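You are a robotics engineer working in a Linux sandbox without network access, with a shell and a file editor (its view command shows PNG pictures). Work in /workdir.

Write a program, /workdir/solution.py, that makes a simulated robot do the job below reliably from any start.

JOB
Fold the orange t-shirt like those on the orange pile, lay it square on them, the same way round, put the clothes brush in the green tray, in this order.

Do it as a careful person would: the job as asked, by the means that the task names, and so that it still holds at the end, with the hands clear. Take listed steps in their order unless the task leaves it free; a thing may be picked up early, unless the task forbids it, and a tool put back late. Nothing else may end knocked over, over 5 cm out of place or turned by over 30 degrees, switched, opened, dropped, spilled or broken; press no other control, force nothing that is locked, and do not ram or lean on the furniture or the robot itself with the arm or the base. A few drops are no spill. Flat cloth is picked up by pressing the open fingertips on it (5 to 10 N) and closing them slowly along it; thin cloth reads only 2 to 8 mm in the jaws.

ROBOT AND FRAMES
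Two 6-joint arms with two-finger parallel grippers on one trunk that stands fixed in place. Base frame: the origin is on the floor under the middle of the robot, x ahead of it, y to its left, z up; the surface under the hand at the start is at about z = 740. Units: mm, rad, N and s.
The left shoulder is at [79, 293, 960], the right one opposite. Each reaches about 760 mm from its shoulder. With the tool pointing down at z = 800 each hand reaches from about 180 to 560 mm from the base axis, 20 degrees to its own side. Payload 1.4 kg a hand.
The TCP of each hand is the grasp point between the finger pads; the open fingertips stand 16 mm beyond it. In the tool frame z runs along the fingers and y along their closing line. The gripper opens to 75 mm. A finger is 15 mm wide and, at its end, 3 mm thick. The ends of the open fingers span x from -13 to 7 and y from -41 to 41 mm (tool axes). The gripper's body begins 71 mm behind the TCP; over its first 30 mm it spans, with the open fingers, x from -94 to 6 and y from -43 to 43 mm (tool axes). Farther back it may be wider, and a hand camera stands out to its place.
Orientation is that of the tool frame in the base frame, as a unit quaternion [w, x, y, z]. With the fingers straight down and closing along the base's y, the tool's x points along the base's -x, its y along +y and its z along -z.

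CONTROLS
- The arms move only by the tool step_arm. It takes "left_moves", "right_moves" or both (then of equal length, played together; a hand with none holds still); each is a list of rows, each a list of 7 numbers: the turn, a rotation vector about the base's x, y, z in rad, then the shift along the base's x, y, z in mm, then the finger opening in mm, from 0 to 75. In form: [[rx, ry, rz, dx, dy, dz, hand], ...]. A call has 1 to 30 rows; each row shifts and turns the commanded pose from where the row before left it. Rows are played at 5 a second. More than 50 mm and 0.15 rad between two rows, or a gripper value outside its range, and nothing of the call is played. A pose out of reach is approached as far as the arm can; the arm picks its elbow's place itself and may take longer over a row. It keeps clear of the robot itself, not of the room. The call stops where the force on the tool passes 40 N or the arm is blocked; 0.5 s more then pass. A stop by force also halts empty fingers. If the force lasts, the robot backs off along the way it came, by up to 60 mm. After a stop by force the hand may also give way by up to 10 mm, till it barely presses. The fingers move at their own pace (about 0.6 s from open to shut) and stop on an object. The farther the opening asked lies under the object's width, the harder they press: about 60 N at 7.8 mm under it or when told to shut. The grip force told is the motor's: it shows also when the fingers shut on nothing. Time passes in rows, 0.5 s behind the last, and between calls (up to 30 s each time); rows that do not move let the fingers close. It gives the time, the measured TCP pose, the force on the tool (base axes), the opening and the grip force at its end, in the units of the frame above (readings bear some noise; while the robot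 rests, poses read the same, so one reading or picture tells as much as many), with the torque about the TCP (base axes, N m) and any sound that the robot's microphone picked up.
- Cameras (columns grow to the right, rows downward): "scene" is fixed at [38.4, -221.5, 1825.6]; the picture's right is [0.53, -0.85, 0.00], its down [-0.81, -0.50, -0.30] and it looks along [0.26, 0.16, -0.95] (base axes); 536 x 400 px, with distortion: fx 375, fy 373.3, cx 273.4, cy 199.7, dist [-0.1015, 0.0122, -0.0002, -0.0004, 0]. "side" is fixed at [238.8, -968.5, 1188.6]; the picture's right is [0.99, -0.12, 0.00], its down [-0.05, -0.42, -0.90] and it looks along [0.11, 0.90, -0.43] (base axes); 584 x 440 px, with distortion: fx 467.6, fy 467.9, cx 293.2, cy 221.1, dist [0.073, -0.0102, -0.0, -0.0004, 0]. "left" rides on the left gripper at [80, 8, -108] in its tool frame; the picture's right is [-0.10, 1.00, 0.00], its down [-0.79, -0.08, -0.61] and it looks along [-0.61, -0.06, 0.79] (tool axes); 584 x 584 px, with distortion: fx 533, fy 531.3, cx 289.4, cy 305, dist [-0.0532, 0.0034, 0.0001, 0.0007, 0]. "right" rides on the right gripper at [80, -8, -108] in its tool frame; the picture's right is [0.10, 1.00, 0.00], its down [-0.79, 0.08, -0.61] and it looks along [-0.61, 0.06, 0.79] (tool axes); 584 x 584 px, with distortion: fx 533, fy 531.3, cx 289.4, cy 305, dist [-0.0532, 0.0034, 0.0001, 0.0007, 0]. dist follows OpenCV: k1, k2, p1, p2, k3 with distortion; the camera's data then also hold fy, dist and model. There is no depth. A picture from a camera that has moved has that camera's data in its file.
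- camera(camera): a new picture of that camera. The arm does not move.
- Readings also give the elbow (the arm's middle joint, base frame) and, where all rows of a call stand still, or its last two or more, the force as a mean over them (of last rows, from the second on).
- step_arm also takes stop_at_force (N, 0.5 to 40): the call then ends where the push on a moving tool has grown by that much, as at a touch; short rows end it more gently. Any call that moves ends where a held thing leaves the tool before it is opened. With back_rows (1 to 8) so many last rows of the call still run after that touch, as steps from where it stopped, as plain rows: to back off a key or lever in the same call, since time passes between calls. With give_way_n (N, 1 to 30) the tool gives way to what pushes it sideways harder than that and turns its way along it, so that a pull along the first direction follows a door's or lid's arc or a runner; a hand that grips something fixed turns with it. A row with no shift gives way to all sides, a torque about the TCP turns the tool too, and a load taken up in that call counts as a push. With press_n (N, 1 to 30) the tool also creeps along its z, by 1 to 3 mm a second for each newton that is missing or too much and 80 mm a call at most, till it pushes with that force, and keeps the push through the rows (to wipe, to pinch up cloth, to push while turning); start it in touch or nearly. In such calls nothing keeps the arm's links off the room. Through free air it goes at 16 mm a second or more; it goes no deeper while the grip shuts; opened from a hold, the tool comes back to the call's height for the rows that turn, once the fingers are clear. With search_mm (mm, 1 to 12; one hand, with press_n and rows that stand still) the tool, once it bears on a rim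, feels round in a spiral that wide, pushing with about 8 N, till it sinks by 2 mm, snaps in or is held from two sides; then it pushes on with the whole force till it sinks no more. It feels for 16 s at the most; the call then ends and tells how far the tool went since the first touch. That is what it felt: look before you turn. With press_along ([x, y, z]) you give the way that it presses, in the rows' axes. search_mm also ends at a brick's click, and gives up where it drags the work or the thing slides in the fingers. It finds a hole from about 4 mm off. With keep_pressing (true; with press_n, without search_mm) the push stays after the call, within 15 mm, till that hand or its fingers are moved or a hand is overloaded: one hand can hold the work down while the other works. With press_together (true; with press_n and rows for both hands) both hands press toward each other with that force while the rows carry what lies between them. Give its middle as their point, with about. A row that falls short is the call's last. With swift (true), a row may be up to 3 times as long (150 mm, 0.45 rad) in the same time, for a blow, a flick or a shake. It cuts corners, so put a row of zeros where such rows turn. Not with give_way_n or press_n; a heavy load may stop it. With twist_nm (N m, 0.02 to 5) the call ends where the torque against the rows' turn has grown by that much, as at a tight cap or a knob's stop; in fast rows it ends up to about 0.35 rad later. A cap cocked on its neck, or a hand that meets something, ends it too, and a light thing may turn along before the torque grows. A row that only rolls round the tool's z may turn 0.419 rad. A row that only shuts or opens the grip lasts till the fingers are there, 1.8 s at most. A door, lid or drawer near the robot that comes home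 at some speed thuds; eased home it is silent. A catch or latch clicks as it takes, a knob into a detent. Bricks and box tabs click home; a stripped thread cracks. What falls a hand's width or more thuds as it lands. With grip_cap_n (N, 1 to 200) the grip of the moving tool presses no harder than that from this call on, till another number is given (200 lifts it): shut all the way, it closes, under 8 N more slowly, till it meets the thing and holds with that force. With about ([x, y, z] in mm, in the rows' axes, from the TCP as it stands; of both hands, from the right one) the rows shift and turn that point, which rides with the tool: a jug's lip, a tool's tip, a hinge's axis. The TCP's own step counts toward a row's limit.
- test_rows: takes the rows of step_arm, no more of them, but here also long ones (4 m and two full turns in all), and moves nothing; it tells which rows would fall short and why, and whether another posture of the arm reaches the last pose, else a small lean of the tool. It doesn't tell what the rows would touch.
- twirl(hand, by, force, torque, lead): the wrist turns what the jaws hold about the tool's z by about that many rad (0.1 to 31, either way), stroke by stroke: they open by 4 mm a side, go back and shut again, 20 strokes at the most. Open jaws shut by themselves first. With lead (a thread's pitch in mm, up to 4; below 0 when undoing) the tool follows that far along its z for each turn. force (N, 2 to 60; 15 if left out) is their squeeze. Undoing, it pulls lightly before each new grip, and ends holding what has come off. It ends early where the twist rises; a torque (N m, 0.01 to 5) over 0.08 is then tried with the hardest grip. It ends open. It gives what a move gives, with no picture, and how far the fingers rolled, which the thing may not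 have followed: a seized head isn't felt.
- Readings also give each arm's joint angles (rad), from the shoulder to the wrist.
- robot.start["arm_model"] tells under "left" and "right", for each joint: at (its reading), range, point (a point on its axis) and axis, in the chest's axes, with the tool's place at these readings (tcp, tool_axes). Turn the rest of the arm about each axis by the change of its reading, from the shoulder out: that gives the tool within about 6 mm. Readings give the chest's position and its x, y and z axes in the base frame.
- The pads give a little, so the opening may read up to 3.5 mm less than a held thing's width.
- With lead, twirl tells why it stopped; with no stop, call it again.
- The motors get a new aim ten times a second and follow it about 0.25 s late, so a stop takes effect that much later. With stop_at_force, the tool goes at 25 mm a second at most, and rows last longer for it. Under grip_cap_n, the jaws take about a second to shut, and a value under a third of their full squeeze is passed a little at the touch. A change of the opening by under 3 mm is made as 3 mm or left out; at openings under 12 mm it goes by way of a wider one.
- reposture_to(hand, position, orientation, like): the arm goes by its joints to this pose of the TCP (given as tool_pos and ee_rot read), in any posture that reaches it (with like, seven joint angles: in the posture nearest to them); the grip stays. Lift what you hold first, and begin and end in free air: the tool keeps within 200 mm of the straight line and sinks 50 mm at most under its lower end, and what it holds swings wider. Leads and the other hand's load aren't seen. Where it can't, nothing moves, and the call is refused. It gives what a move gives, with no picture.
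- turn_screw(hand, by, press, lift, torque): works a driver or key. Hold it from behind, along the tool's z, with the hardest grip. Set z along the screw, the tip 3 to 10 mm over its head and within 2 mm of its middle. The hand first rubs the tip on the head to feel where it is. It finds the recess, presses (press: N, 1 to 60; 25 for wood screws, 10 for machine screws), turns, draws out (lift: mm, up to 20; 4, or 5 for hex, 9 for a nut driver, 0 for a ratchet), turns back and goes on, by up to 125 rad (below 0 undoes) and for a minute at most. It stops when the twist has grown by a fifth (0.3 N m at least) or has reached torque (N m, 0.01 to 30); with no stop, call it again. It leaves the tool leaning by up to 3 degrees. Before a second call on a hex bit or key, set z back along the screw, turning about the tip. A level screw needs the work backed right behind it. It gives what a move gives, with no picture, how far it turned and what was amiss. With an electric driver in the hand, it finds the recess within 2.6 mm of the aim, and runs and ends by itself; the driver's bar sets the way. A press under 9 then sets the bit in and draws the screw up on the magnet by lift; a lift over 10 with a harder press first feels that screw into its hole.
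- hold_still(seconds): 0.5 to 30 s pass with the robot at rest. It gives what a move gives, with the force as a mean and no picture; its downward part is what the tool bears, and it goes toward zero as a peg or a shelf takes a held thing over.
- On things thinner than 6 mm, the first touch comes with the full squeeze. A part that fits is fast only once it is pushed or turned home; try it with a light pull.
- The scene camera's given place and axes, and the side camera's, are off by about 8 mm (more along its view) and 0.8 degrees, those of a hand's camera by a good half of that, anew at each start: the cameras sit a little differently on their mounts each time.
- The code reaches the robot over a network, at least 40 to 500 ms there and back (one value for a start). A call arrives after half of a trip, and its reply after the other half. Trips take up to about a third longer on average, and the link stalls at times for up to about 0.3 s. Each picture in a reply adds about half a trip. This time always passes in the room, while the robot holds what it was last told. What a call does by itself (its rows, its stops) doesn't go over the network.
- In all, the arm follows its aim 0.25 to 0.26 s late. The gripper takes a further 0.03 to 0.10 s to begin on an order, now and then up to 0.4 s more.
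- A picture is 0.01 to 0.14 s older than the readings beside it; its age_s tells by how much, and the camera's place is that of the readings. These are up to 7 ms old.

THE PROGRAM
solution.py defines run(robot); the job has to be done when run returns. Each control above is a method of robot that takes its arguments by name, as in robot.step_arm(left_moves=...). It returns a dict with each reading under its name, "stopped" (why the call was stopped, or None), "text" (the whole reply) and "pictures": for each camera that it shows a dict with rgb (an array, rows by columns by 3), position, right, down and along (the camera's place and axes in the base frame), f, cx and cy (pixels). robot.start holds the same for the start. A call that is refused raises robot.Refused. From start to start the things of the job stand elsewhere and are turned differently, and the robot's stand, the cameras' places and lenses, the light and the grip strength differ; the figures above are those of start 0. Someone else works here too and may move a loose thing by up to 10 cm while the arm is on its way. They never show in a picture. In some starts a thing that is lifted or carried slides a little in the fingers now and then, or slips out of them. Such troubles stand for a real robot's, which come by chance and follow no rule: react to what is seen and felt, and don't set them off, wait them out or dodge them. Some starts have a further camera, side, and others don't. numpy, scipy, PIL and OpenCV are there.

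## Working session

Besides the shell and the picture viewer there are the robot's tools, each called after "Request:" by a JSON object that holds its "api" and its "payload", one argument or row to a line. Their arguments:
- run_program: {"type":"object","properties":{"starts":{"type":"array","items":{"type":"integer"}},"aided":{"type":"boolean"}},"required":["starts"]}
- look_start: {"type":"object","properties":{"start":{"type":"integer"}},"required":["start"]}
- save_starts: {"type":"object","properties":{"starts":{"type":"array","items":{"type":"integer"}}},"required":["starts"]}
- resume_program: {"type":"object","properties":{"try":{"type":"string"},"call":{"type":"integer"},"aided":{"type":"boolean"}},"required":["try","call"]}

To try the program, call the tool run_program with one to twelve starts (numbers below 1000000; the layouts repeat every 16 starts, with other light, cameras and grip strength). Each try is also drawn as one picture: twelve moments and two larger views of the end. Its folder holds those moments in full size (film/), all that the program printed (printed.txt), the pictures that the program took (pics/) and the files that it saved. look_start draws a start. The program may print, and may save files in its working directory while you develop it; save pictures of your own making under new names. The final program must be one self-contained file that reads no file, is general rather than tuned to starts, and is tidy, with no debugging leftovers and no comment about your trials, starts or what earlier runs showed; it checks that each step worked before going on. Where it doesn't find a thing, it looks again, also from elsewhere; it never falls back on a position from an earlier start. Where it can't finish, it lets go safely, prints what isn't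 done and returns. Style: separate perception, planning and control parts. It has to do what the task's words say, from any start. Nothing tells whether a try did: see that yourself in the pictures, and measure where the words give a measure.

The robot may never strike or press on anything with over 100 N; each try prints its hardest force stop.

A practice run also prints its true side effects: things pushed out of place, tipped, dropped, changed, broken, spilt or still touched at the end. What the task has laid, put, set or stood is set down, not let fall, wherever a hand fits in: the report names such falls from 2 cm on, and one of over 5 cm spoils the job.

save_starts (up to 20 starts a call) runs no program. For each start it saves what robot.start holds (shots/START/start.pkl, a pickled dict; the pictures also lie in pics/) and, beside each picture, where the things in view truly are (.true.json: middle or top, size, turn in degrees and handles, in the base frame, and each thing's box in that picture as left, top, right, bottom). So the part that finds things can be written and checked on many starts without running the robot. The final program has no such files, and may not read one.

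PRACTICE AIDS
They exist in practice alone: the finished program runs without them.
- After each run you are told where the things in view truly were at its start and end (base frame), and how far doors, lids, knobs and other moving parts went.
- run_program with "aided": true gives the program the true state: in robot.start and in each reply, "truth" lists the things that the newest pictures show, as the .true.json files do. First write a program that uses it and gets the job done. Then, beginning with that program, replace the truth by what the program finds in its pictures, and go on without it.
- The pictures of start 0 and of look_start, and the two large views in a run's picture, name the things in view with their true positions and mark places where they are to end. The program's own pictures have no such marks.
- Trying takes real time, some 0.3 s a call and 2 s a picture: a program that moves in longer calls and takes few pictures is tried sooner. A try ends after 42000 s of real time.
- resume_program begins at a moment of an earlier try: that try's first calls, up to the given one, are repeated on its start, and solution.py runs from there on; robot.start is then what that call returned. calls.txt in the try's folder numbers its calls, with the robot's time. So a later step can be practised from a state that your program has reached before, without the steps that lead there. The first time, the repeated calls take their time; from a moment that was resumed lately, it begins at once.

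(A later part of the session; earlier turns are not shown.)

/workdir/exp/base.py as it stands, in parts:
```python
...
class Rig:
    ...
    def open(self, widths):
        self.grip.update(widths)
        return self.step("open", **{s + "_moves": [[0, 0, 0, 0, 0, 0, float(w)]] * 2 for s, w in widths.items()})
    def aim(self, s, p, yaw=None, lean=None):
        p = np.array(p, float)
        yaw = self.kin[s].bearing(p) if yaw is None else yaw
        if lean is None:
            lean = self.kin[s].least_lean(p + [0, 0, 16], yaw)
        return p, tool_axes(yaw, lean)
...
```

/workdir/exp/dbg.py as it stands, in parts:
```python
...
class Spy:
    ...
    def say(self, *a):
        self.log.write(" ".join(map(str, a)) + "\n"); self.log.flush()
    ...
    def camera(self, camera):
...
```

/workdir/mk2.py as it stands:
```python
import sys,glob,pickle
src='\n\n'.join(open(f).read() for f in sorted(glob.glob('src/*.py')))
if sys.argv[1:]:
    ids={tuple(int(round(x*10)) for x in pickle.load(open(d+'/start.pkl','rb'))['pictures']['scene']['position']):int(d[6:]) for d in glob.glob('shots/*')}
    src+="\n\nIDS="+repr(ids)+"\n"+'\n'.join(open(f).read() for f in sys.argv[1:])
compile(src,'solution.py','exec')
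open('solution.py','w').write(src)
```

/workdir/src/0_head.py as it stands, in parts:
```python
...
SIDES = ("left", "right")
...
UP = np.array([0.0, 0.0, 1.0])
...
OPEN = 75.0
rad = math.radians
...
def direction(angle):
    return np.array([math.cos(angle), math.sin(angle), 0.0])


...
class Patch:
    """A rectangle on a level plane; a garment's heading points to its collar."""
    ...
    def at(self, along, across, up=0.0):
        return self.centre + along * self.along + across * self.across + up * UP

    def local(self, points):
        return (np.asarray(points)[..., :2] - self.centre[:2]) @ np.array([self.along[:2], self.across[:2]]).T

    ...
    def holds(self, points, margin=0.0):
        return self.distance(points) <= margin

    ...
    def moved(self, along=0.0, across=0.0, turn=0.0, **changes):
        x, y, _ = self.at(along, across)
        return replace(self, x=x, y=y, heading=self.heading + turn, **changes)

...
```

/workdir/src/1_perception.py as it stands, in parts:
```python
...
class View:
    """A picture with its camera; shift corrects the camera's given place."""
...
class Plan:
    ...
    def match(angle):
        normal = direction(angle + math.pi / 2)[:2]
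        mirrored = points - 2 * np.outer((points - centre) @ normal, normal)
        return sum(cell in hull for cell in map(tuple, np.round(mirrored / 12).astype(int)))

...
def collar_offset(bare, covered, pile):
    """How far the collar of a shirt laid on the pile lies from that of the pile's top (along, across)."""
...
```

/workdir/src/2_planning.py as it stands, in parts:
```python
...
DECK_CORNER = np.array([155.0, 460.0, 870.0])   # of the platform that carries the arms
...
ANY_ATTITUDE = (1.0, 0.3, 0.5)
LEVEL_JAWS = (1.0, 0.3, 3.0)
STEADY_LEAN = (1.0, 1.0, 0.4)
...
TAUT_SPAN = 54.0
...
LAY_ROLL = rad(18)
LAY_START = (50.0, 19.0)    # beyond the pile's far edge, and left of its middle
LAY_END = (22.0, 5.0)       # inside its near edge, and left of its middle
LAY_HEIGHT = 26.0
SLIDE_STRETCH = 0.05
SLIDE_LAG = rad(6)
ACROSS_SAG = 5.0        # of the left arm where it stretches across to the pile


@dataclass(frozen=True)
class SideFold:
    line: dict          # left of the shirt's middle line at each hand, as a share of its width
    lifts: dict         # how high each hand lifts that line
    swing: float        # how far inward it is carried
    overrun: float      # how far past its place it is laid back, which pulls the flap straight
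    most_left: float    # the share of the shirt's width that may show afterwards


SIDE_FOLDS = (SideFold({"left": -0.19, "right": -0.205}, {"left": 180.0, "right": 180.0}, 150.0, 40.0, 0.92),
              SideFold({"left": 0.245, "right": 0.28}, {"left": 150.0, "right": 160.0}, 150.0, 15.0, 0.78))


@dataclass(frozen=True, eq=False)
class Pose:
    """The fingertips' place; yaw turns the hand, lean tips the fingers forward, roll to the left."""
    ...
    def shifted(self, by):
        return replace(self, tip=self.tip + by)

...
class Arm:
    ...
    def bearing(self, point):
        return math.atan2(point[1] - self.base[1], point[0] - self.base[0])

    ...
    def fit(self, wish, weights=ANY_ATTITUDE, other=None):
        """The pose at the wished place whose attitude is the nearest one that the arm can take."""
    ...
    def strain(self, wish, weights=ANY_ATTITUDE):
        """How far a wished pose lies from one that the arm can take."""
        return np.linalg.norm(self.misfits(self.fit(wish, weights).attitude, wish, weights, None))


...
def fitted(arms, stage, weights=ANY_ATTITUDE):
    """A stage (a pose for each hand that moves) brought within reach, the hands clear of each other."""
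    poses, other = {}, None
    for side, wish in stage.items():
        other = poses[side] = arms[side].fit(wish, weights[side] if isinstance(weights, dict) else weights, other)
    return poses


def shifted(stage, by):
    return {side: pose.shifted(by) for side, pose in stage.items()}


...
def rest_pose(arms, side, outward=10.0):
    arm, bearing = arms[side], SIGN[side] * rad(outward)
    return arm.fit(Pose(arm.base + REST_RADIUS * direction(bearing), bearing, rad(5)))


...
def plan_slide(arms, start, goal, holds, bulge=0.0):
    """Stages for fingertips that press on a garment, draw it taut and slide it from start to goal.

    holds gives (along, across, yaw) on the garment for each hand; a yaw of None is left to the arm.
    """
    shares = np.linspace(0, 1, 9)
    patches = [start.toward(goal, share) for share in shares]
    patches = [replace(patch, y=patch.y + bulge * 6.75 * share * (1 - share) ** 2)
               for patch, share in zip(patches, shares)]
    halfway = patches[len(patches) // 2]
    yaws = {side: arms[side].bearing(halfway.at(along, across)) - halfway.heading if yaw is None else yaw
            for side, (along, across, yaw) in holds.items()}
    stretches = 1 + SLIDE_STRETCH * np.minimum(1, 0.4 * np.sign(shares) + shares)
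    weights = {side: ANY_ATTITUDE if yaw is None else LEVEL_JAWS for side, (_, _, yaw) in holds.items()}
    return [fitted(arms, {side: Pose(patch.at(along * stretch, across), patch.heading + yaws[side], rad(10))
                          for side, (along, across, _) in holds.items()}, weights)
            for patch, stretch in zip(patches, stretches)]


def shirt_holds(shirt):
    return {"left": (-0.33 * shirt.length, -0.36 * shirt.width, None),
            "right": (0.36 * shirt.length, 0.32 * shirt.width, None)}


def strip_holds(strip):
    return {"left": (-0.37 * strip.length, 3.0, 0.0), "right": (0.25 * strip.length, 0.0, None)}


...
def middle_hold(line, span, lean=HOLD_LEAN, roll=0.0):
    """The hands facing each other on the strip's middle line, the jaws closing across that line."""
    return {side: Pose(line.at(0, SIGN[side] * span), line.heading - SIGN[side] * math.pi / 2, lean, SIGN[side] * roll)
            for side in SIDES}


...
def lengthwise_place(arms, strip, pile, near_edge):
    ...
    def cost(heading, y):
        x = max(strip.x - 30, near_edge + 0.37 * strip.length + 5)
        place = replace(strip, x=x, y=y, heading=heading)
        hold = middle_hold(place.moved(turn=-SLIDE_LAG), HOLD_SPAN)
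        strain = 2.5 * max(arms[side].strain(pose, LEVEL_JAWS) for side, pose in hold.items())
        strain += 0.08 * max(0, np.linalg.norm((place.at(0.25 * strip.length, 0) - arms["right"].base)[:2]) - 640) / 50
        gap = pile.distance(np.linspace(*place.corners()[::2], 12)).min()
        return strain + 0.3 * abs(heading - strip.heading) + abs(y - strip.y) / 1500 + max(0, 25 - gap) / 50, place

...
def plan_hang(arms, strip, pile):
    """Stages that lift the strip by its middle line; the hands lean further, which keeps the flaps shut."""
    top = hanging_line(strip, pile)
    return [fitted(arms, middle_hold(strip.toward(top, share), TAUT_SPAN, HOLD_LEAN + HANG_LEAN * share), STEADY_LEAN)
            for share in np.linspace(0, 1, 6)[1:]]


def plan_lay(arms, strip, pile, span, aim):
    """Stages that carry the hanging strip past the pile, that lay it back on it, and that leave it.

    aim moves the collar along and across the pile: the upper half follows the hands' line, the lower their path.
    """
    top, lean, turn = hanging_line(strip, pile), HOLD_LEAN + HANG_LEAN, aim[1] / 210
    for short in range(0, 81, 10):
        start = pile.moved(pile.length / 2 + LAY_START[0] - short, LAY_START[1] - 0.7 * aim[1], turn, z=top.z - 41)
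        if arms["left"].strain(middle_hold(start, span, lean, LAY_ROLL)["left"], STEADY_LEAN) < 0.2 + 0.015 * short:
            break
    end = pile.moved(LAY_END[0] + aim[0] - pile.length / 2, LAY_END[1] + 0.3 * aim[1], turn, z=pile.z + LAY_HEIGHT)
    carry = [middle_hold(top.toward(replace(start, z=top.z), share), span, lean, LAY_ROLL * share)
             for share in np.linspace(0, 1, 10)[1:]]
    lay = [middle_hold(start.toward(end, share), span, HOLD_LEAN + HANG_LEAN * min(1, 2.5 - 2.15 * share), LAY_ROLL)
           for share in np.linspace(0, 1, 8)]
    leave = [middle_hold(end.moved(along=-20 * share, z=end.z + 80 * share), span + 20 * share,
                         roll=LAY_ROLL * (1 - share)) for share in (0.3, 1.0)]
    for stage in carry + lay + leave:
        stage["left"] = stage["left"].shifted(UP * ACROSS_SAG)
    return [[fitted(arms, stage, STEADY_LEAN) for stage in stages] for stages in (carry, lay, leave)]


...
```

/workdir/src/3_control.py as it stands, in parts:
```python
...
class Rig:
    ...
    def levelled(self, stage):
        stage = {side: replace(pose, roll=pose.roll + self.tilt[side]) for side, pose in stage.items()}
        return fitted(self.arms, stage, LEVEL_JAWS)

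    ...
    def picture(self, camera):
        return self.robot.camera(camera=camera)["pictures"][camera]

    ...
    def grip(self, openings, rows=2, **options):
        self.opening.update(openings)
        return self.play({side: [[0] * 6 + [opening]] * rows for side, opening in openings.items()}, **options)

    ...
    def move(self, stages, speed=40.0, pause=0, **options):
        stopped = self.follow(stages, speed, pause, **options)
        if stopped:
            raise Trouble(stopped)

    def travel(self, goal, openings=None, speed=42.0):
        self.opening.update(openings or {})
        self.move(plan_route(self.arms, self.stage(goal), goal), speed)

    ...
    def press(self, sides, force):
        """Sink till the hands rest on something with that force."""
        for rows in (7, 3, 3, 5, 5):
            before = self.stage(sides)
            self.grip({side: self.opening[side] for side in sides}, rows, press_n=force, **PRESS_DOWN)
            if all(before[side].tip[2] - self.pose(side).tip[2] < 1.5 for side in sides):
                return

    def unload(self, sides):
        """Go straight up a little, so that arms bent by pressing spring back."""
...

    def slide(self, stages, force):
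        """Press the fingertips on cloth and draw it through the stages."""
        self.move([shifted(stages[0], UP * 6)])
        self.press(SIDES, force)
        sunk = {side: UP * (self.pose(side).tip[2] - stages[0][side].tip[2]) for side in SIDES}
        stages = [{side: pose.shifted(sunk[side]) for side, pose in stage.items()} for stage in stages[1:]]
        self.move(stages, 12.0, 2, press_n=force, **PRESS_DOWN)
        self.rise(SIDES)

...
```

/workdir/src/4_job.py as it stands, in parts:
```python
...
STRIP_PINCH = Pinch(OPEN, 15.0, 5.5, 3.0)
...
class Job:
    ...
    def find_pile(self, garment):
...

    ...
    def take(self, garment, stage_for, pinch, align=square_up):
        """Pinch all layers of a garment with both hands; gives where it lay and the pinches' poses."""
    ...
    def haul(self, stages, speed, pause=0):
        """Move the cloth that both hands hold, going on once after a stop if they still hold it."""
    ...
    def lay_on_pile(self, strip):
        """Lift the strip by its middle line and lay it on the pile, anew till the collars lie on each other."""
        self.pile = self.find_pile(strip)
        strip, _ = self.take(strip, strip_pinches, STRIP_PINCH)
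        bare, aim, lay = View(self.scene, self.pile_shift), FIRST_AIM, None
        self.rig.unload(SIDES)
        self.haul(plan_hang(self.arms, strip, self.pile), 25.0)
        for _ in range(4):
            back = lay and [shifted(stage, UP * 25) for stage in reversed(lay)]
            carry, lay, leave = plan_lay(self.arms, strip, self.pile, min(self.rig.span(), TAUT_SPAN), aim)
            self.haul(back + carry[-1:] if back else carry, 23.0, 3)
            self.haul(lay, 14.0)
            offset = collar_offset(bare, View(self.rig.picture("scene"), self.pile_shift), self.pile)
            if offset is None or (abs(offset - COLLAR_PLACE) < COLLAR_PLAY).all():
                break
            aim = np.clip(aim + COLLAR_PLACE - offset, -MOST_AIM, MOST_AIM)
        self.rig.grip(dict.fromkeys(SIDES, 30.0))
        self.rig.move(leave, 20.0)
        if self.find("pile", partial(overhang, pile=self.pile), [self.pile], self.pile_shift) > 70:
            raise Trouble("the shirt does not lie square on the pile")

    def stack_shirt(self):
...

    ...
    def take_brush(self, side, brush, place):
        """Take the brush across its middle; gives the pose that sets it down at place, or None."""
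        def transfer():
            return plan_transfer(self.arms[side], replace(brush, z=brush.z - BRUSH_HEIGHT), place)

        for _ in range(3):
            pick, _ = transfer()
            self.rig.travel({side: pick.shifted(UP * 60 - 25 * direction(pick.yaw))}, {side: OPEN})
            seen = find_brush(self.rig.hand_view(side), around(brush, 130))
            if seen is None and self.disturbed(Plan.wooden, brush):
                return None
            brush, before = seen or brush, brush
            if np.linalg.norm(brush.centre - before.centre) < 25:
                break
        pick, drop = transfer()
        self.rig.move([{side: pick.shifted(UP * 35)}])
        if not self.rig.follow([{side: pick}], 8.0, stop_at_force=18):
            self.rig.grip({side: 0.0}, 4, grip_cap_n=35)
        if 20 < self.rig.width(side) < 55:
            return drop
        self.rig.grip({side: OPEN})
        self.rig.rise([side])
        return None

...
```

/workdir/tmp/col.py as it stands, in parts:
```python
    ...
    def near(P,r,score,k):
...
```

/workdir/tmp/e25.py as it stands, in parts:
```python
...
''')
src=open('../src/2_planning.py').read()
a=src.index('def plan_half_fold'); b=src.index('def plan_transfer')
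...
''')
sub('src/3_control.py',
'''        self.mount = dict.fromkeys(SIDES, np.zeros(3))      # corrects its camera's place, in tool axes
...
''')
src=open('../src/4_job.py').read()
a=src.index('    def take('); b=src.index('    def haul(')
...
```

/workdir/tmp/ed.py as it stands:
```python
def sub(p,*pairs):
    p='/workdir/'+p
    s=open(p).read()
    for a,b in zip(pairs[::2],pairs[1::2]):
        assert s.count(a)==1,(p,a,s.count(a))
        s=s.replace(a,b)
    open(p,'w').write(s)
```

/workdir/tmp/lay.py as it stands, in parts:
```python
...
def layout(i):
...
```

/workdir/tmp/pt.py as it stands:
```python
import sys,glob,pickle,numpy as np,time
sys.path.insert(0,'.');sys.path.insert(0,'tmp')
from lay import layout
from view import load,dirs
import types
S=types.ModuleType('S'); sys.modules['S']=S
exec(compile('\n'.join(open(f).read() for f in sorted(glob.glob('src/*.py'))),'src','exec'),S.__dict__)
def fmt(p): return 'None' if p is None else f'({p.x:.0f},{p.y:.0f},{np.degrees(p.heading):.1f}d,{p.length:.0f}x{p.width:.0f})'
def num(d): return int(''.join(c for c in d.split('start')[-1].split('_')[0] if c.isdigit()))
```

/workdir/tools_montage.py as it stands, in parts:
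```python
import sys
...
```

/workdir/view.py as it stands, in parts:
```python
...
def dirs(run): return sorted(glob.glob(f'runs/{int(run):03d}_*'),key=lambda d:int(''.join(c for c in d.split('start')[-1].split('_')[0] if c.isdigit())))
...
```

View /workdir/tmp/a.png

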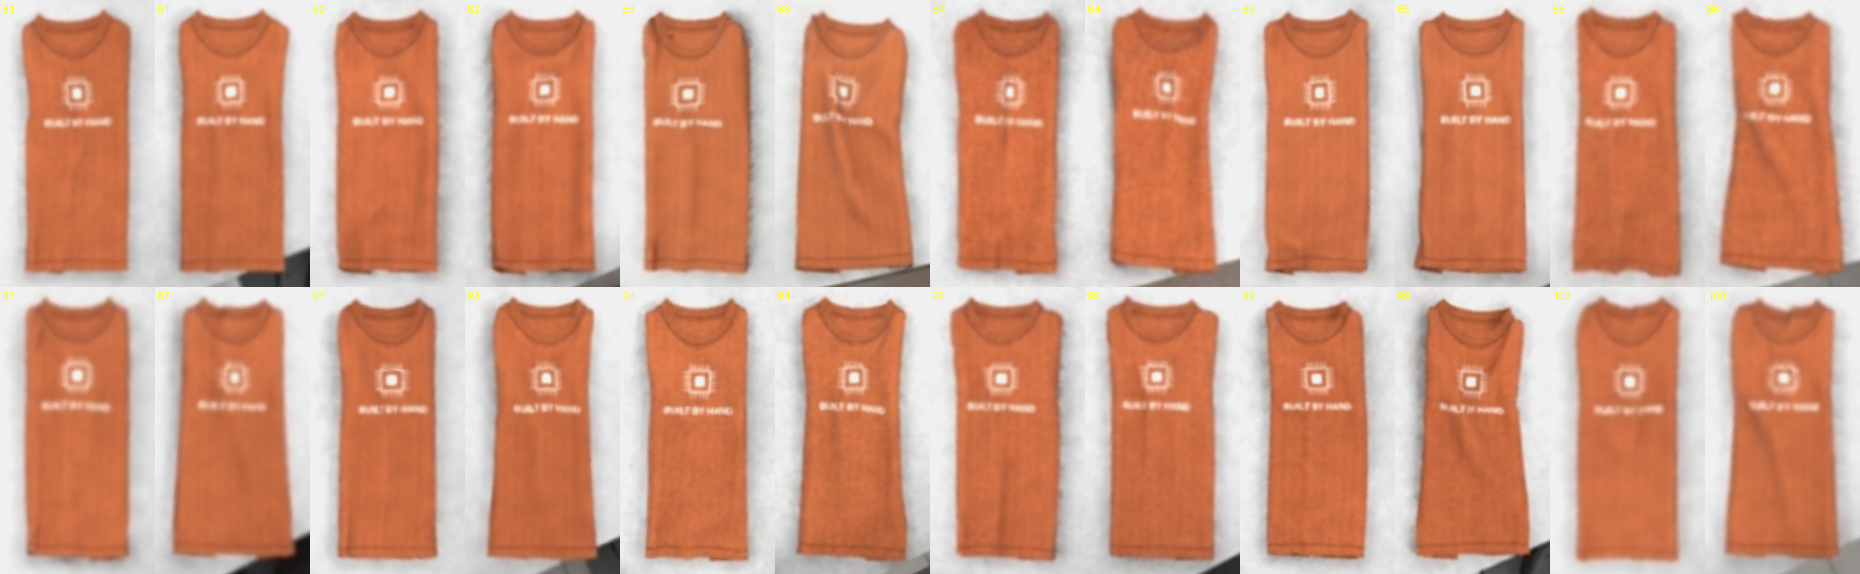

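```bash
cd /workdir
cat exp/v7.py; cat exp/v5.py; python3 tmp/ly2.py 023 2>&1 | head -40
```

```text
def vary(sid, spy):
    Y = (0.5, 1.0, 1.0)
    V = {"base": {}, "tuft": {"TUFT": 40.0}, "yawR": {"LAY_WEIGHTS": {"left": STEADY_LEAN, "right": Y}}, "yawLR": {"LAY_WEIGHTS": Y}, "aim": {}, "twist": {}}
    order = ["base", "twist", "aim", "tuft", "yawLR", "yawR"]
    keep = {k: globals()[k] for v in V.values() for k in v}
    def lay_on_pile(self, strip):
        self.pile = self.find_pile(strip)
        strip, _ = self.take(strip, lambda it: middle_hold(replace(it, z=CLOTH + 5), HOLD_SPAN), STRIP_PINCH)
        bare = View(self.scene, self.pile_shift)
        self.rig.unload(SIDES)
        lay = None
        for i, name in enumerate(order):
            globals().update(keep); globals().update(V[name])
            back = lay and [shifted(s, UP * 25) for s in lay[::-1]]
            lift, carry, lay, leave = plan_half_fold(self.arms, strip, self.pile, np.array([0, 0, rad(7) if name in ("aim", "twist") else 0.0]))
            if i == 0:
                self.haul(lift, 25.0)
                self.haul(carry, 22.0, 3)
            elif name != "twist":
                self.haul(back + carry[-1:], 25.0, 3)
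            if name == "twist":
                self.haul([self.rig.stage(), lay[-1]], 3.0)
            else:
                if i == 0: spy.say("CYCLE hang", name); spy.camera("scene")
                self.haul(lay, 14.0)
            spy.say("CYCLE laid", name); collar_offset(bare, View(self.rig.picture("scene"), self.pile_shift), self.pile)
        self.rig.grip(dict.fromkeys(SIDES, 30.0))
        self.rig.move(leave, 20.0)
        p = self.pile
        self.rig.travel({"left": rest_pose(self.arms, "left"), "right": self.arms["right"].fit(Pose(p.at(-85, -8, 215), p.heading, rad(-15)))}, {"right": OPEN})
        spy.say("CYCLE end", name); spy.camera("scene"); spy.camera("right")
    Job.lay_on_pile = lay_on_pile

def main(spy):
    Job(spy).stack_shirt()
def vary(sid, spy):
    V = {"base": {}, "taut": {"HOLD_SLACK": -8.0}, "nolean": {"HANG_LEAN": rad(0), "HOLD_SLACK": -1.0}, "tilt": {"ACROSS_SAG": 28.0}, "noroll": {"LAY_ROLL": rad(12)}}
    order = [["base", "taut", "tilt", "nolean", "base"], ["taut", "base", "noroll", "tilt", "taut"], ["nolean", "taut", "base", "noroll", "nolean"]][sid % 3]
    keep = {k: globals()[k] for v in V.values() for k in v}
    def lay_on_pile(self, strip):
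        self.pile = self.find("pile", partial(find_pile, guess=self.pile), [around(strip, 40), self.pile], self.pile_shift)
        strip, _ = self.take(strip, lambda it: middle_hold(replace(it, z=CLOTH + 5), HOLD_SPAN), HOLD_OPENING, 10, FOUR_LAYERS)
        self.rig.unload(SIDES)
        spy.say("CYCLE pinched"); spy.camera("scene")
        for i, name in enumerate(order):
            globals().update(keep); globals().update(V[name])
            lift, carry, lay, leave = plan_half_fold(self.arms, strip, self.pile, HOLD_SPAN - HOLD_SLACK)
            if i == 0:
                self.rig.move(lift, 25.0)
                self.rig.move(carry, 22.0, 3)
            else:
                self.rig.move([shifted(s, UP * 25) for s in lay[::-1]] + carry[-1:], 25.0, 3)
            spy.say("CYCLE hang", name); spy.camera("scene")
            self.rig.move(lay, 14.0)
            spy.say("CYCLE laid", name); spy.camera("scene")
            if "side" in spy.start["pictures"]: spy.camera("side")
        self.rig.grip(dict.fromkeys(SIDES, 30.0))
        self.rig.move(leave, 20.0)
        p = self.pile
        self.rig.travel({"left": rest_pose(self.arms, "left"), "right": self.arms["right"].fit(Pose(p.at(-85, -8, 215), p.heading, rad(-15)))}, {"right": OPEN})
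        spy.say("CYCLE end", name); spy.camera("scene"); spy.camera("right")
    Job.lay_on_pile = lay_on_pile

def main(spy):
    Job(spy).stack_shirt()
== 51 3
  start 134,10 s56 t-7 L1,60,34 R-4,58,-30 end 134,10 s56 t-7 | neck 177,2 hem 99,31 far 100,72,-26,-46 near  o0.14 z1036
  start -71,-1 s54 t-6 L0,43,20 R1,43,-19 end -71,-1 s54 t-6 | neck 87,-41 hem 33,27 far 43,-106 near 71,-71 o0.25 z848
  start -78,-0 s56 t2 L7,42,17 R7,42,-18 end -78,-0 s56 t2 | neck 84,-32 hem 29,28 far 52,-100 near 74,-70 o0.25 z840
  start 132,11 s52 t1 L8,61,26 R2,57,-37 end -73,-1 s54 t1 | neck 88,-23 hem 38,17 far 76,-93 near 70,-71 o0.25 z847
  start 131,12 s54 t-6 L2,60,32 R-3,58,-30 end -73,-2 s56 t-5 | neck 90,-41 hem 39,15 far 62,-101 near 71,-74 o0.25 z848
  start 133,11 s54 t-6 L12,64,22 R-11,59,-20 end -73,-2 s55 t-5 | neck 89,-45 hem 40,10 far 59,-105 near 71,-73 o0.25 z846
  start 131,12 s55 t-6 L1,60,32 R-11,59,-20 end -72,-1 s54 t-6 | neck 89,-47 hem 40,11 far 57,-107 near 71,-72 o0.25 z852
== 52 4
  start 94,9 s52 t1 L20,88,65 R-15,49,-28 end 94,9 s52 t1 | neck 118,-54 hem 102,-2 far 77,48,-46,-97 near  o0.11 z1023
  start -71,-9 s50 t4 L1,49,31 R-12,35,4 end -71,-9 s50 t4 | neck 91,-43 hem 85,-10 far 91,-94 near 73,-78 o0.26 z824
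  start -72,-9 s51 t9 L7,51,30 R-8,32,13 end -72,-9 s51 t9 | neck 89,-38 hem 83,-6 far 95,-90 near 73,-78 o0.26 z826
  start 105,9 s54 t10 L23,91,65 R-12,46,-32 end -70,-10 s52 t12 | neck 94,-31 hem 88,5 far 104,-82 near 71,-82 o0.27 z832
  start 89,9 s54 t4 L15,84,64 R-14,48,-27 end -70,-9 s52 t10 | neck 93,-36 hem 87,8 far 100,-87 near 72,-79 o0.27 z830
  start 89,7 s54 t7 L28,95,22 R-23,57,-21 end -69,-9 s51 t0 | neck 89,-48 hem 86,-2 far 90,-99 near 72,-72 o0.27 z828
  start 89,8 s54 t8 L17,85,63 R-23,57,-21 end -69,-8 s51 t1 | neck 92,-47 hem 95,3 far 102,-98 near 72,-73 o0.27 z827
== 53 5
  start 130,14 s54 t-3 L1,61,32 R-13,53,-16 end 130,14 s54 t-3 | neck 146,14 hem 124,30 far 97,74,-33,-61 near  o0.11 z1026
  start -72,-7 s55 t-0 L0,44,20 R-10,34,9 end -72,-7 s55 t-0 | neck 85,-7 hem 63,14 far 84,-93 near 71,-82 o0.26 z837
  start -75,-7 s54 t7 L8,43,18 R-2,32,22 end -75,-7 s54 t7 | neck 81,-0 hem 59,16 far 91,-86 near 69,-81 o0.25 z833
  start 129,12 s53 t7 L8,61,27 R-10,50,-17 end -71,-8 s55 t9 | neck 86,8 hem 64,15 far 100,-78 near 69,-82 o0.26 z838
  start 130,13 s54 t1 L2,61,31 R-12,52,-18 end -66,-7 s55 t6 | neck 89,1 hem 71,13 far 95,-84 near 71,-82 o0.26 z840
  start 131,11 s54 t2 L8,65,21 R-15,57,-18 end -71,-7 s56 t2 | neck 82,-13 hem 66,4 far 82,-96 near 71,-78 o0.26 z840
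  start 131,11 s54 t1 L1,61,31 R-15,57,-18 end -71,-6 s55 t1 | neck 86,-17 hem 68,2 far 79,-101 near 72,-77 o0.26 z837
== 54 6
  start 118,8 s55 t-1 L18,69,65 R-3,59,-26 end 118,8 s55 t-1 | neck 151,24 hem 104,10 far 80,43,-49,-58 near  o0.11 z1026
  start -72,-7 s56 t-0 L0,42,20 R1,43,-19 end -72,-7 s56 t-0 | neck 92,2 hem 64,3 far 86,-68 near 66,-83 o0.24 z833
  start -77,-5 s55 t7 L8,43,18 R6,42,-17 end -77,-5 s55 t7 | neck 85,16 hem 58,13 far 97,-55 near 66,-81 o0.24 z831
  start 118,7 s55 t10 L12,63,63 R0,57,-30 end -75,-4 s56 t9 | neck 89,23 hem 66,12 far 106,-48 near 66,-81 o0.25 z836
  start 118,8 s55 t2 L17,69,63 R-1,57,-28 end -73,-6 s55 t-1 | neck 91,-0 hem 60,0 far 91,-71 near 64,-82 o0.25 z835
  start 117,8 s53 t3 L40,86,24 R-8,59,-19 end -74,-6 s55 t-1 | neck 90,4 hem 59,0 far 100,-71 near 65,-83 o0.26 z837
  start 119,8 s54 t2 L18,70,63 R-8,59,-19 end -73,-7 s55 t0 | neck 89,7 hem 62,3 far 104,-67 near 63,-83 o0.25 z833
== 55 7
  start 139,6 s64 t-0 L1,59,19 R-2,58,-19 end 139,6 s64 t-0 | neck 164,-9 hem 127,6 far 89,76,-75,-79 near  o0.12 z1035
  start -74,-13 s61 t-0 L1,43,18 R-1,41,-15 end -74,-13 s61 t-0 | neck 77,-29 hem 78,-8 far 82,-113 near 51,-90 o0.26 z838
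  start -76,-10 s63 t5 L8,43,18 R3,38,-10 end -76,-10 s63 t5 | neck 76,-23 hem 76,-4 far 88,-108 near 59,-98 o0.26 z837
  start 139,4 s64 t7 L9,59,18 R0,54,-21 end -74,-10 s62 t7 | neck 76,-8 hem 75,4 far 102,-82 near 58,-96 o0.26 z841
  start 139,4 s64 t-1 L2,59,17 R-1,57,-19 end -74,-12 s62 t0 | neck 78,-30 hem 78,-10 far 84,-113 near 57,-98 o0.26 z838
  start 140,5 s65 t-1 L1,59,17 R-3,58,-18 end -76,-11 s62 t0 | neck 75,-29 hem 74,-8 far 85,-114 near 57,-98 o0.26 z839
  start 140,5 s63 t-1 L2,59,18 R-2,58,-19 end -76,-12 s63 t0 | neck 73,-28 hem 75,-9 far 85,-113 near 57,-100 o0.26 z840
```

```bash
cd /workdir && cat > tmp/fc.py <<'E'
import re,ast
from pt import *
def I(a): return ','.join(f'{x:.0f}' for x in np.ravel(a))
for run in sys.argv[1:]:
  for d in dirs(run):
    n=num(d)
    pl=layout(n%16)['folded orange t-shirt']; pc=np.array(pl['centre'][:2]); th=np.radians(pl['yaw']+90); F=np.array([[np.cos(th),np.sin(th)],[-np.sin(th),np.cos(th)]])
    T=[ast.literal_eval(l) for l in open(d+'/log.txt') if l.startswith('{')]; t=T[-1]
    def loc(k):
        c=np.array(t[k]).reshape(-1,3); return np.c_[(c[:,:2]-pc)@F.T,c[:,2]]
    c=loc('corners'); far=c[c[:,0]>0]; far=far[np.argsort(-far[:,1])]; near=c[c[:,0]<0]; near=near[np.argsort(-near[:,1])]
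    o=loc('own_corners')
    print(n,n%16,'farL',I(far[0]),'farR',I(far[-1]),'W',I(far[0,1]-far[-1,1]),'near',I(near[:,1]),'neck',I(loc('neck')[0,:2]),'hem',I(o[:2,:2]),'cuffs',I(o[2:,:2]))
E
python3 tmp/fc.py 024 025
```

```text
67 3 farL 59,102,780 farR 85,-75,802 W 177 near 85,-55 neck 91,-28 hem 31,57,68,-88 cuffs 59,-4,49,6
68 4 farL 80,90,781 farR 63,-83,798 W 173 near 82,-71 neck 79,-2 hem 71,7,72,-45 cuffs 19,30,41,-42
69 5 farL 64,100,787 farR 76,-88,798 W 188 near 69,-76 neck 80,-3 hem 50,25,72,-40 cuffs 20,34,55,-18
71 7 farL 53,113,785 farR 109,-44,789 W 157 near 61,-90 neck 89,3 hem 48,52,89,-60 cuffs 2,27,50,-7
72 8 farL 89,74,788 farR 68,-101,786 W 174 near 61,-74 neck 86,-17 hem 101,31,92,-41 cuffs 50,17,28,-61
73 9 farL 73,96,804 farR 69,-100,784 W 196 near 66,-79 neck 86,2 hem 75,45,85,-42 cuffs 31,9,49,-27
74 10 farL 78,100,789 farR 82,-77,795 W 177 near 66,-76 neck 90,-3 hem 73,55,88,-16 cuffs 28,34,53,-32
75 11 farL 94,101,773 farR 77,-94,777 W 196 near 77,-56 neck 87,-1 hem 100,92,88,-46 cuffs 33,31,16,-61
76 12 farL 86,95,781 farR 63,-103,776 W 198 near 80,-76 neck 88,-6 hem 95,62,77,-53 cuffs 46,2,40,-8
77 13 farL 73,74,790 farR 89,-101,795 W 174 near 31,-107 neck 84,-5 hem 79,57,97,-77 cuffs 48,5,39,-64
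78 14 farL 85,80,800 farR 85,-99,790 W 179 near 84,-72 neck 88,-3 hem 88,17,93,-77 cuffs 34,18,35,-41
79 15 farL 73,97,788 farR 63,-89,790 W 186 near 69,-67 neck 80,-6 hem 84,54,85,-45 cuffs 12,18,53,-23
81 1 farL 83,91,773 farR 69,-101,799 W 192 near 76,-75 neck 93,-9 hem 97,42,94,-41 cuffs 35,35,20,-68
82 2 farL 78,108,783 farR 85,-80,791 W 189 near 64,-64 neck 83,3 hem 92,79,94,-25 cuffs 24,38,19,-55
83 3 farL 68,98,780 farR 65,-84,797 W 182 near 79,-75 neck 77,1 hem 84,70,69,-28 cuffs 32,2,22,-58
84 4 farL 75,76,780 farR 77,-82,793 W 158 near 78,-59 neck 72,-33 hem 41,-30,62,-88 cuffs 34,-2,55,-20
85 5 farL 78,97,789 farR 82,-94,800 W 191 near 61,-79 neck 87,1 hem 93,70,92,-35 cuffs 51,32,47,-34
86 6 farL 58,105,777 farR 53,-112,771 W 217 near 83,-74 neck 81,-4 hem 70,77,74,-29 cuffs 49,-5,22,-60
87 7 farL 71,92,785 farR 90,-81,798 W 173 near 73,-89 neck 90,6 hem 80,62,94,-42 cuffs 22,24,46,-45
93 13 farL 77,87,798 farR 81,-80,795 W 167 near 76,-71 neck 83,4 hem 74,28,78,-44 cuffs 39,34,28,-41
94 14 farL 87,87,779 farR 83,-93,784 W 180 near 84,-58 neck 90,-4 hem 96,45,96,-63 cuffs 33,42,34,-49
95 15 farL 75,101,781 farR 64,-95,794 W 196 near 68,-72 neck 85,-2 hem 89,57,88,-40 cuffs 21,32,65,-27
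99 3 farL 66,105,789 farR 72,-80,788 W 185 near 75,-56 neck 83,13 hem 70,80,94,-7 cuffs 38,38,45,-35
103 7 farL 61,99,802 farR 85,-75,797 W 174 near 65,-81 neck 82,9 hem 64,69,82,-41 cuffs 24,28,37,-17
```

```bash
cd /workdir && cat > tmp/fl.py <<'E'
import re,ast
from pt import *
for run in sys.argv[1:]:
  for d in dirs(run):
    n=num(d); L=open(d+'/log.txt').read().split('\n'); out=[]; pre=None
    def hand(l):
        m=re.search(r'\| l\d+ \[([-\d ]+)\] \[([-\d ]+)\] F=\[([-\d ]+)\]',l); return m and np.array((m[1]+' '+m[2]+' '+m[3]).split(),float)
    hems=[];t=None
    for i,l in enumerate(L):
        if l.startswith('{'): t=ast.literal_eval(l)
        if re.match(r'\[\d+\] (hang<)?pinch<take<fold',l) and hand(l) is not None:
            h=hand(l)
            if ' l1 ' in l: pre=h
            elif 'STOP' not in l: out.append(f'{(h[:3]-pre[:3])@S.direction(np.radians(pre[3]+90)):.0f}/r{pre[5]:.0f}')
        m=re.match(r'   > find shirt \((.*?)\)$',l.rstrip())
        if m and t:
            x,y,z,h,a,b=map(float,re.findall(r'-?[\d.]+',m[1]))
            if b<190:
                p=S.Patch(x,y,np.radians(h),a,b); hems.append(' '.join(f'{v:.0f}' for v in p.local(np.array(t['own_corners'][:2]))[:,1])+f' w{b:.0f}')
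    sl=[hand(l) for l in L if re.match(r'\[\d+\] (grip<press<)?slide<slide',l)]
    print(n,n%16,'drift',*out,'| hem',' -> '.join(hems[-2:]),'| end',sl[-1][:6].astype(int))
E
python3 tmp/fl.py 024 025
```

```text
67 3 drift -5/r0 -4/r0 | hem 7 -24 w140 -> -6 -38 w140 | end [384 191 743 -20  10   1]
68 4 drift 9/r0 9/r0 9/r0 | hem 17 -52 w154 -> 26 -56 w158 | end [372  27 750 -11  11   1]
69 5 drift -6/r0 -4/r0 | hem 15 -15 w149 -> 28 -27 w155 | end [325  75 742 -21  12   2]
71 7 drift -5/r0 -4/r0 | hem 6 -28 w148 -> 28 -37 w156 | end [268 193 749 -22 -11   1]
72 8 drift 6/r0 6/r0 | hem 14 -16 w143 -> 12 -20 w143 | end [250  62 746 -21 -19   1]
73 9 drift 2/r0 2/r0 | hem 27 -39 w160 -> 45 -51 w169 | end [380 191 744 -21  11   1]
74 10 drift 6/r0 4/r0 | hem 22 -29 w154 -> 20 -37 w158 | end [330  79 746 -21  11   1]
75 11 drift 8/r0 8/r0 | hem 13 -26 w146 -> 29 -27 w153 | end [337 177 747 -21  10   1]
76 12 drift 10/r0 9/r0 | hem 39 -20 w152 -> 65 -30 w162 | end [319  87 748 -21  12   0]
77 13 drift 2/r0 1/r0 | hem 20 -25 w148 -> 44 -28 w156 | end [278 179 744 -21  -8   1]
78 14 drift 8/r0 -2/r0 | hem 20 -36 w156 -> 22 -39 w161 | end [257 172 743 -22 -16   1]
79 15 drift 5/r0 7/r0 | hem 14 -33 w153 -> 26 -39 w161 | end [298  22 747 -21   2   1]
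81 1 drift 8/r0 5/r2 | hem 18 -17 w151 -> 23 -14 w152 | end [331 119 747 -21  11   0]
82 2 drift 5/r0 0/r1 | hem 23 -14 w150 -> 24 -14 w151 | end [310 116 746 -21   5   2]
83 3 drift -2/r0 -5/r0 | hem 15 -26 w154 -> 24 -51 w164 | end [378 139 742 -10  11   1]
84 4 drift 7/r0 7/r2 | hem 12 -24 w146 -> 21 -23 w148 | end [372  28 750 -10  11   1]
85 5 drift -5/r0 -3/r-1 | hem 34 -16 w153 -> 43 -21 w158 | end [331  76 742 -21  13   2]
86 6 drift 1/r0 -2/r0 | hem 19 -40 w154 -> 40 -51 w168 | end [369  88 744 -11  10   0]
87 7 drift -3/r0 -0/r-1 | hem 8 -36 w152 -> 36 -48 w169 | end [272 218 748 -22 -10   1]
93 13 drift 2/r0 -0/r0 | hem 20 -13 w144 -> 35 -10 w149 | end [280 179 744 -21  -6   1]
94 14 drift 8/r0 3/r2 | hem 20 -25 w147 -> 30 -23 w150 | end [240 179 745 -21 -22   0]
95 15 drift 5/r0 3/r1 | hem 7 -25 w153 -> 7 -32 w154 | end [298  29 746 -21   2   0]
99 3 drift -4/r0 -3/r-1 -2/r-2 | hem 19 -2 w146 -> 32 -24 w158 | end [383 200 741 -21  11   1]
103 7 drift -6/r0 -3/r-2 | hem 17 -19 w146 -> 38 -25 w156 | end [276 216 748 -21  -9   1]
```

```bash
cd /workdir && cp -r src tmp/src_025 && cd tmp && python3 - <<'E'
from ed import sub
sub('src/2_planning.py',
'''SLIDE_LAG = rad(6)
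''','''SLIDE_LAG = rad(6)
NEAREST_SLIDE = DECK_CORNER[0] + 140.0      # nearer, a hand has to lean back and its wrist meets the other arm
''',
'''@dataclass(frozen=True, eq=False)
class Pose:''','''@dataclass(frozen=True)
class Hold:
    """Where fingertips press on a garment to slide it; a yaw of None is left to the arm."""
    along: float
    across: float
    yaw: float = None
    roll: float = 0.0


@dataclass(frozen=True, eq=False)
class Pose:''',
'''    """Stages for fingertips that press on a garment, draw it taut and slide it from start to goal.

    holds gives (along, across, yaw) on the garment for each hand; a yaw of None is left to the arm.
    """
''','''    """Stages for fingertips that press on a garment, draw it taut and slide it from start to goal."""
''',
'''    yaws = {side: arms[side].bearing(halfway.at(along, across)) - halfway.heading if yaw is None else yaw
            for side, (along, across, yaw) in holds.items()}
    stretches = 1 + SLIDE_STRETCH * np.minimum(1, 0.4 * np.sign(shares) + shares)
    weights = {side: ANY_ATTITUDE if yaw is None else LEVEL_JAWS for side, (_, _, yaw) in holds.items()}
    return [fitted(arms, {side: Pose(patch.at(along * stretch, across), patch.heading + yaws[side], rad(10))
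                          for side, (along, across, _) in holds.items()}, weights)
            for patch, stretch in zip(patches, stretches)]
''','''    stretches = 1 + SLIDE_STRETCH * np.minimum(1, 0.4 * np.sign(shares) + shares)

    def pose(side, hold, patch, stretch):
        easiest = arms[side].bearing(halfway.at(hold.along, hold.across)) - halfway.heading
        yaw, weights = (easiest, ANY_ATTITUDE) if hold.yaw is None else (hold.yaw, LEVEL_JAWS)
        wish = Pose(patch.at(hold.along * stretch, hold.across), patch.heading + yaw, rad(10), hold.roll)
        return arms[side].fit(wish, weights)

    return [{side: pose(side, hold, patch, stretch) for side, hold in holds.items()}
            for patch, stretch in zip(patches, stretches)]
''',
'''    return {"left": (-0.33 * shirt.length, -0.36 * shirt.width, None),
            "right": (0.36 * shirt.length, 0.32 * shirt.width, None)}
''','''    return {"left": Hold(-0.33 * shirt.length, -0.36 * shirt.width),
            "right": Hold(0.36 * shirt.length, 0.32 * shirt.width)}
''',
'''    return {"left": (-0.37 * strip.length, 3.0, 0.0), "right": (0.25 * strip.length, 0.0, None)}
''','''    """The open left hand has a fingertip over each flap, and presses harder on the one that trails."""
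    return {"left": Hold(-0.37 * strip.length, 3.0, 0.0, rad(-2)), "right": Hold(0.25 * strip.length, 0.0)}
''',
'''        x = max(strip.x - 30, near_edge + 0.37 * strip.length + 5)
''','''        x = max(strip.x - 30, max(near_edge + 5, NEAREST_SLIDE) + 0.37 * strip.length)
''',
'''        other = poses[side] = arms[side].fit(wish, weights[side] if isinstance(weights, dict) else weights, other)
''','''        other = poses[side] = arms[side].fit(wish, weights, other)
''',
'''        start = pile.moved(pile.length / 2 + LAY_START[0] - short, LAY_START[1] - 0.7 * aim[1], turn, z=top.z - 41)
        if arms["left"].strain(middle_hold(start, span, lean, LAY_ROLL)["left"], STEADY_LEAN) < 0.2 + 0.015 * short:
''','''        start = pile.moved(pile.length / 2 + LAY_START[0] - short, LAY_START[1] - 0.7 * aim[1] + RELIEF * short,
                           turn, z=top.z - 41)
        if arms["left"].strain(middle_hold(start, span, lean, LAY_ROLL)["left"], STEADY_LEAN) < 0.2 + STRAIN * short:
''',
'''    for short in range(0, 81, 10):
''','''    for short in range(0, 81, 5):
''',
'''LAY_HEIGHT = 26.0
''','''LAY_HEIGHT = 26.0
RELIEF = 0.0
STRAIN = 0.015
''')
sub('src/3_control.py',
'''        self.move([shifted(stages[0], UP * 6)])
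        self.press(SIDES, force)
''','''        stages = [self.levelled(stage) for stage in stages]
        self.move([shifted(stages[0], UP * 6)])
        self.press(SIDES, force)
''')
sub('src/4_job.py',
'''        self.haul(plan_hang(self.arms, strip, self.pile), 25.0)
''','''        self.haul(plan_hang(self.arms, strip, self.pile), 25.0)
        span = min(self.rig.span(), TAUT_SPAN)
''',
'''plan_lay(self.arms, strip, self.pile, min(self.rig.span(), TAUT_SPAN), aim)''','''plan_lay(self.arms, strip, self.pile, span, aim)''',
'''            if np.linalg.norm(brush.centre - before.centre) < 25:''','''            if np.linalg.norm(brush.centre - before.centre) < 12:''')
E
cd /workdir; cat > exp/v8.py <<'E'
def vary(sid, spy):
    far = sid % 16 == 4
    Y = (0.4, 1.0, 0.6)
    V = {"base": {}, "toward": {"RELIEF": 1.2}, "toward-strict": {"RELIEF": 1.2, "STRAIN": 0.004}, "short-strict": {"RELIEF": 0.4, "STRAIN": 0.002},
         "toward-aim": {"RELIEF": 1.2, "aim": 30.0}, "toward-yaw": {"RELIEF": 1.2, "STEADY_LEAN": (1.0, 0.5, 1.0)},
         "right10": {"LAY_START": (50.0, 7.0)}, "lean": {"HANG_LEAN": rad(38), "STEADY_LEAN": Y}, "roll0": {"LAY_ROLL": 0.0},
         "over": {"LAY_START": (80.0, 19.0)}, "lean15": {"HANG_LEAN": rad(14)}}
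    order = ["toward", "toward-strict", "toward-aim", "toward-yaw", "short-strict", "base"] if far else ["base", "lean", "right10", "roll0", "over", "lean15"]
    k = (sid // 16) % 3
    if far: order = order[k:-1] + order[:k] + order[-1:]
    elif sid % 2: order = [order[1], order[0]] + order[2:]
    keep = {k: globals()[k] for v in V.values() for k in v if k != "aim"}
    def lay_on_pile(self, strip):
        self.pile = self.find_pile(strip)
        strip, _ = self.take(strip, strip_pinches, STRIP_PINCH)
        bare, lay = View(self.scene, self.pile_shift), None
        self.rig.unload(SIDES)
        for i, name in enumerate(order + order[:1]):
            globals().update(keep); globals().update(V[name])
            if i == 0:
                self.haul(plan_hang(self.arms, strip, self.pile), 25.0)
                span = min(self.rig.span(), TAUT_SPAN)
            spy.say("   #", name)
            back = lay and [shifted(s, UP * 25) for s in lay[::-1]]
            carry, lay, leave = plan_lay(self.arms, strip, self.pile, span, np.array([0.0, V[name].get("aim", 10.0)]))
            self.haul(back + carry[-1:] if back else carry, 23.0, 3)
            self.haul(lay, 14.0)
            collar_offset(bare, View(self.rig.picture("scene"), self.pile_shift), self.pile)
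        self.rig.grip(dict.fromkeys(SIDES, 30.0))
        self.rig.move(leave, 20.0)
        p = self.pile
        self.rig.travel({"left": rest_pose(self.arms, "left"), "right": self.arms["right"].fit(Pose(p.at(-85, -8, 215), p.heading, rad(-15)))}, {"right": OPEN})
        inspect(spy)
    def inspect(spy):
        spy.camera("scene"); spy.camera("right")
    Job.lay_on_pile = lay_on_pile

def main(spy):
    Job(spy).stack_shirt()
E
python3 tmp/t_plan.py 8 14 4 3 | grep -v "fold \["; ls shots | sort -n | tr '\n' ' '
```

```text
8 (427,35,-178.1d,381x296) cw (457,20,-90.0d,381x296) slide 7 [-58  10   0] [-18   0  -1] [30 10  0] [70 10  0]
   lw (436,20,-20.0d,381x150) 8 [-90  10  -2] [-6 10  0] [-20   3  -2] [64 17 -2] hold [-110   34    0] [70 34  0]
   half [8, 8, 8, 7] beyond 149 [-108   59    8] [70 59  0] [-90  60  25] [ 79  52 -11] [-90  43  18] [81 33 10] cpu 0.6
14 (427,135,-178.1d,381x296) cw (442,120,-90.0d,381x296) slide 7 [-44  10   0] [-6 -2  0] [44 10  0] [82 17 -3]
   lw (436,120,-20.0d,381x150) 8 [-90  10  -2] [ 4 10  0] [-20   3  -2] [74 30 -5] hold [-110   34    0] [70 34  0]
   half [8, 8, 8, 7] beyond 150 [-103   56   15] [70 59  0] [-80  59  18] [ 94  55 -14] [-81  43  11] [95 37 -8] cpu 0.7
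4 (577,-15,-178.1d,381x296) cw (532,-30,-90.0d,381x296) slide 8 [-59  42  17] [-29  10   0] [28 10  0] [58 23 -5]
   lw (532,-30,0.0d,381x150) 8 [-90  10  -2] [-24  10   0] [ 0 10 -2] [65 36 -9] hold [-90  34   0] [90 34  0]
   half [8, 6, 7, 8] beyond 110 [-90  59   0] [90 59  0] [-63  89  65] [ 83  47 -27] [-83  45  24] [85 34  9] cpu 1.8
3 (577,185,-178.1d,381x296) cw (532,170,-90.0d,381x296) slide 8 [-38  37   8] [-9 15  3] [50 10  0] [ 77  41 -14]
   lw (532,80,-10.0d,381x150) 8 [-90  10  -2] [-6 24  5] [-10  10  -2] [ 73  42 -20] hold [-100   34    0] [80 34  0]
   half [8, 8, 8, 59] beyond 149 [-96  58  12] [80 59  0] [-82  60  30] [ 93  58 -35] [-83  43  18] [ 97  43 -18] cpu 1.2
0 1 2 3 4 5 6 7 8 9 10 11 12 13 14 15 16 24 32 40 48 56 64 72 80 88 96 104 112 120 128 136 144 152 160 168 176 184 
```

```bash
cd /workdir && python3 - <<'E'
s=open('exp/v8.py').read()
a=s.index('    order = ["toward"'); b=s.index('    keep =')
body=s[a:b]; s=s[:a]+s[b:]
s=s.replace('    far = sid % 16 == 4\n','    sid = int(abs(spy.start["pictures"]["scene"]["position"][0]) * 10)\n')
body=body.replace('(sid // 16) % 3','sid % 3')
s=s.replace('        self.rig.unload(SIDES)\n','        self.rig.unload(SIDES)\n        far = self.pile.x > 440 and self.pile.y < -325\n'+''.join('    '+l+'\n' for l in body.splitlines()))
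open('exp/v8.py','w').write(s)
E
python3 mk2.py exp/dbg.py exp/v8.py && sed -n 8,22p exp/v8.py
```

```text
    keep = {k: globals()[k] for v in V.values() for k in v if k != "aim"}
    def lay_on_pile(self, strip):
        self.pile = self.find_pile(strip)
        strip, _ = self.take(strip, strip_pinches, STRIP_PINCH)
        bare, lay = View(self.scene, self.pile_shift), None
        self.rig.unload(SIDES)
        far = self.pile.x > 440 and self.pile.y < -325
        order = ["toward", "toward-strict", "toward-aim", "toward-yaw", "short-strict", "base"] if far else ["base", "lean", "right10", "roll0", "over", "lean15"]
        k = sid % 3
        if far: order = order[k:-1] + order[:k] + order[-1:]
        elif sid % 2: order = [order[1], order[0]] + order[2:]
        for i, name in enumerate(order + order[:1]):
            globals().update(keep); globals().update(V[name])
            if i == 0:
                self.haul(plan_hang(self.arms, strip, self.pile), 25.0)
```

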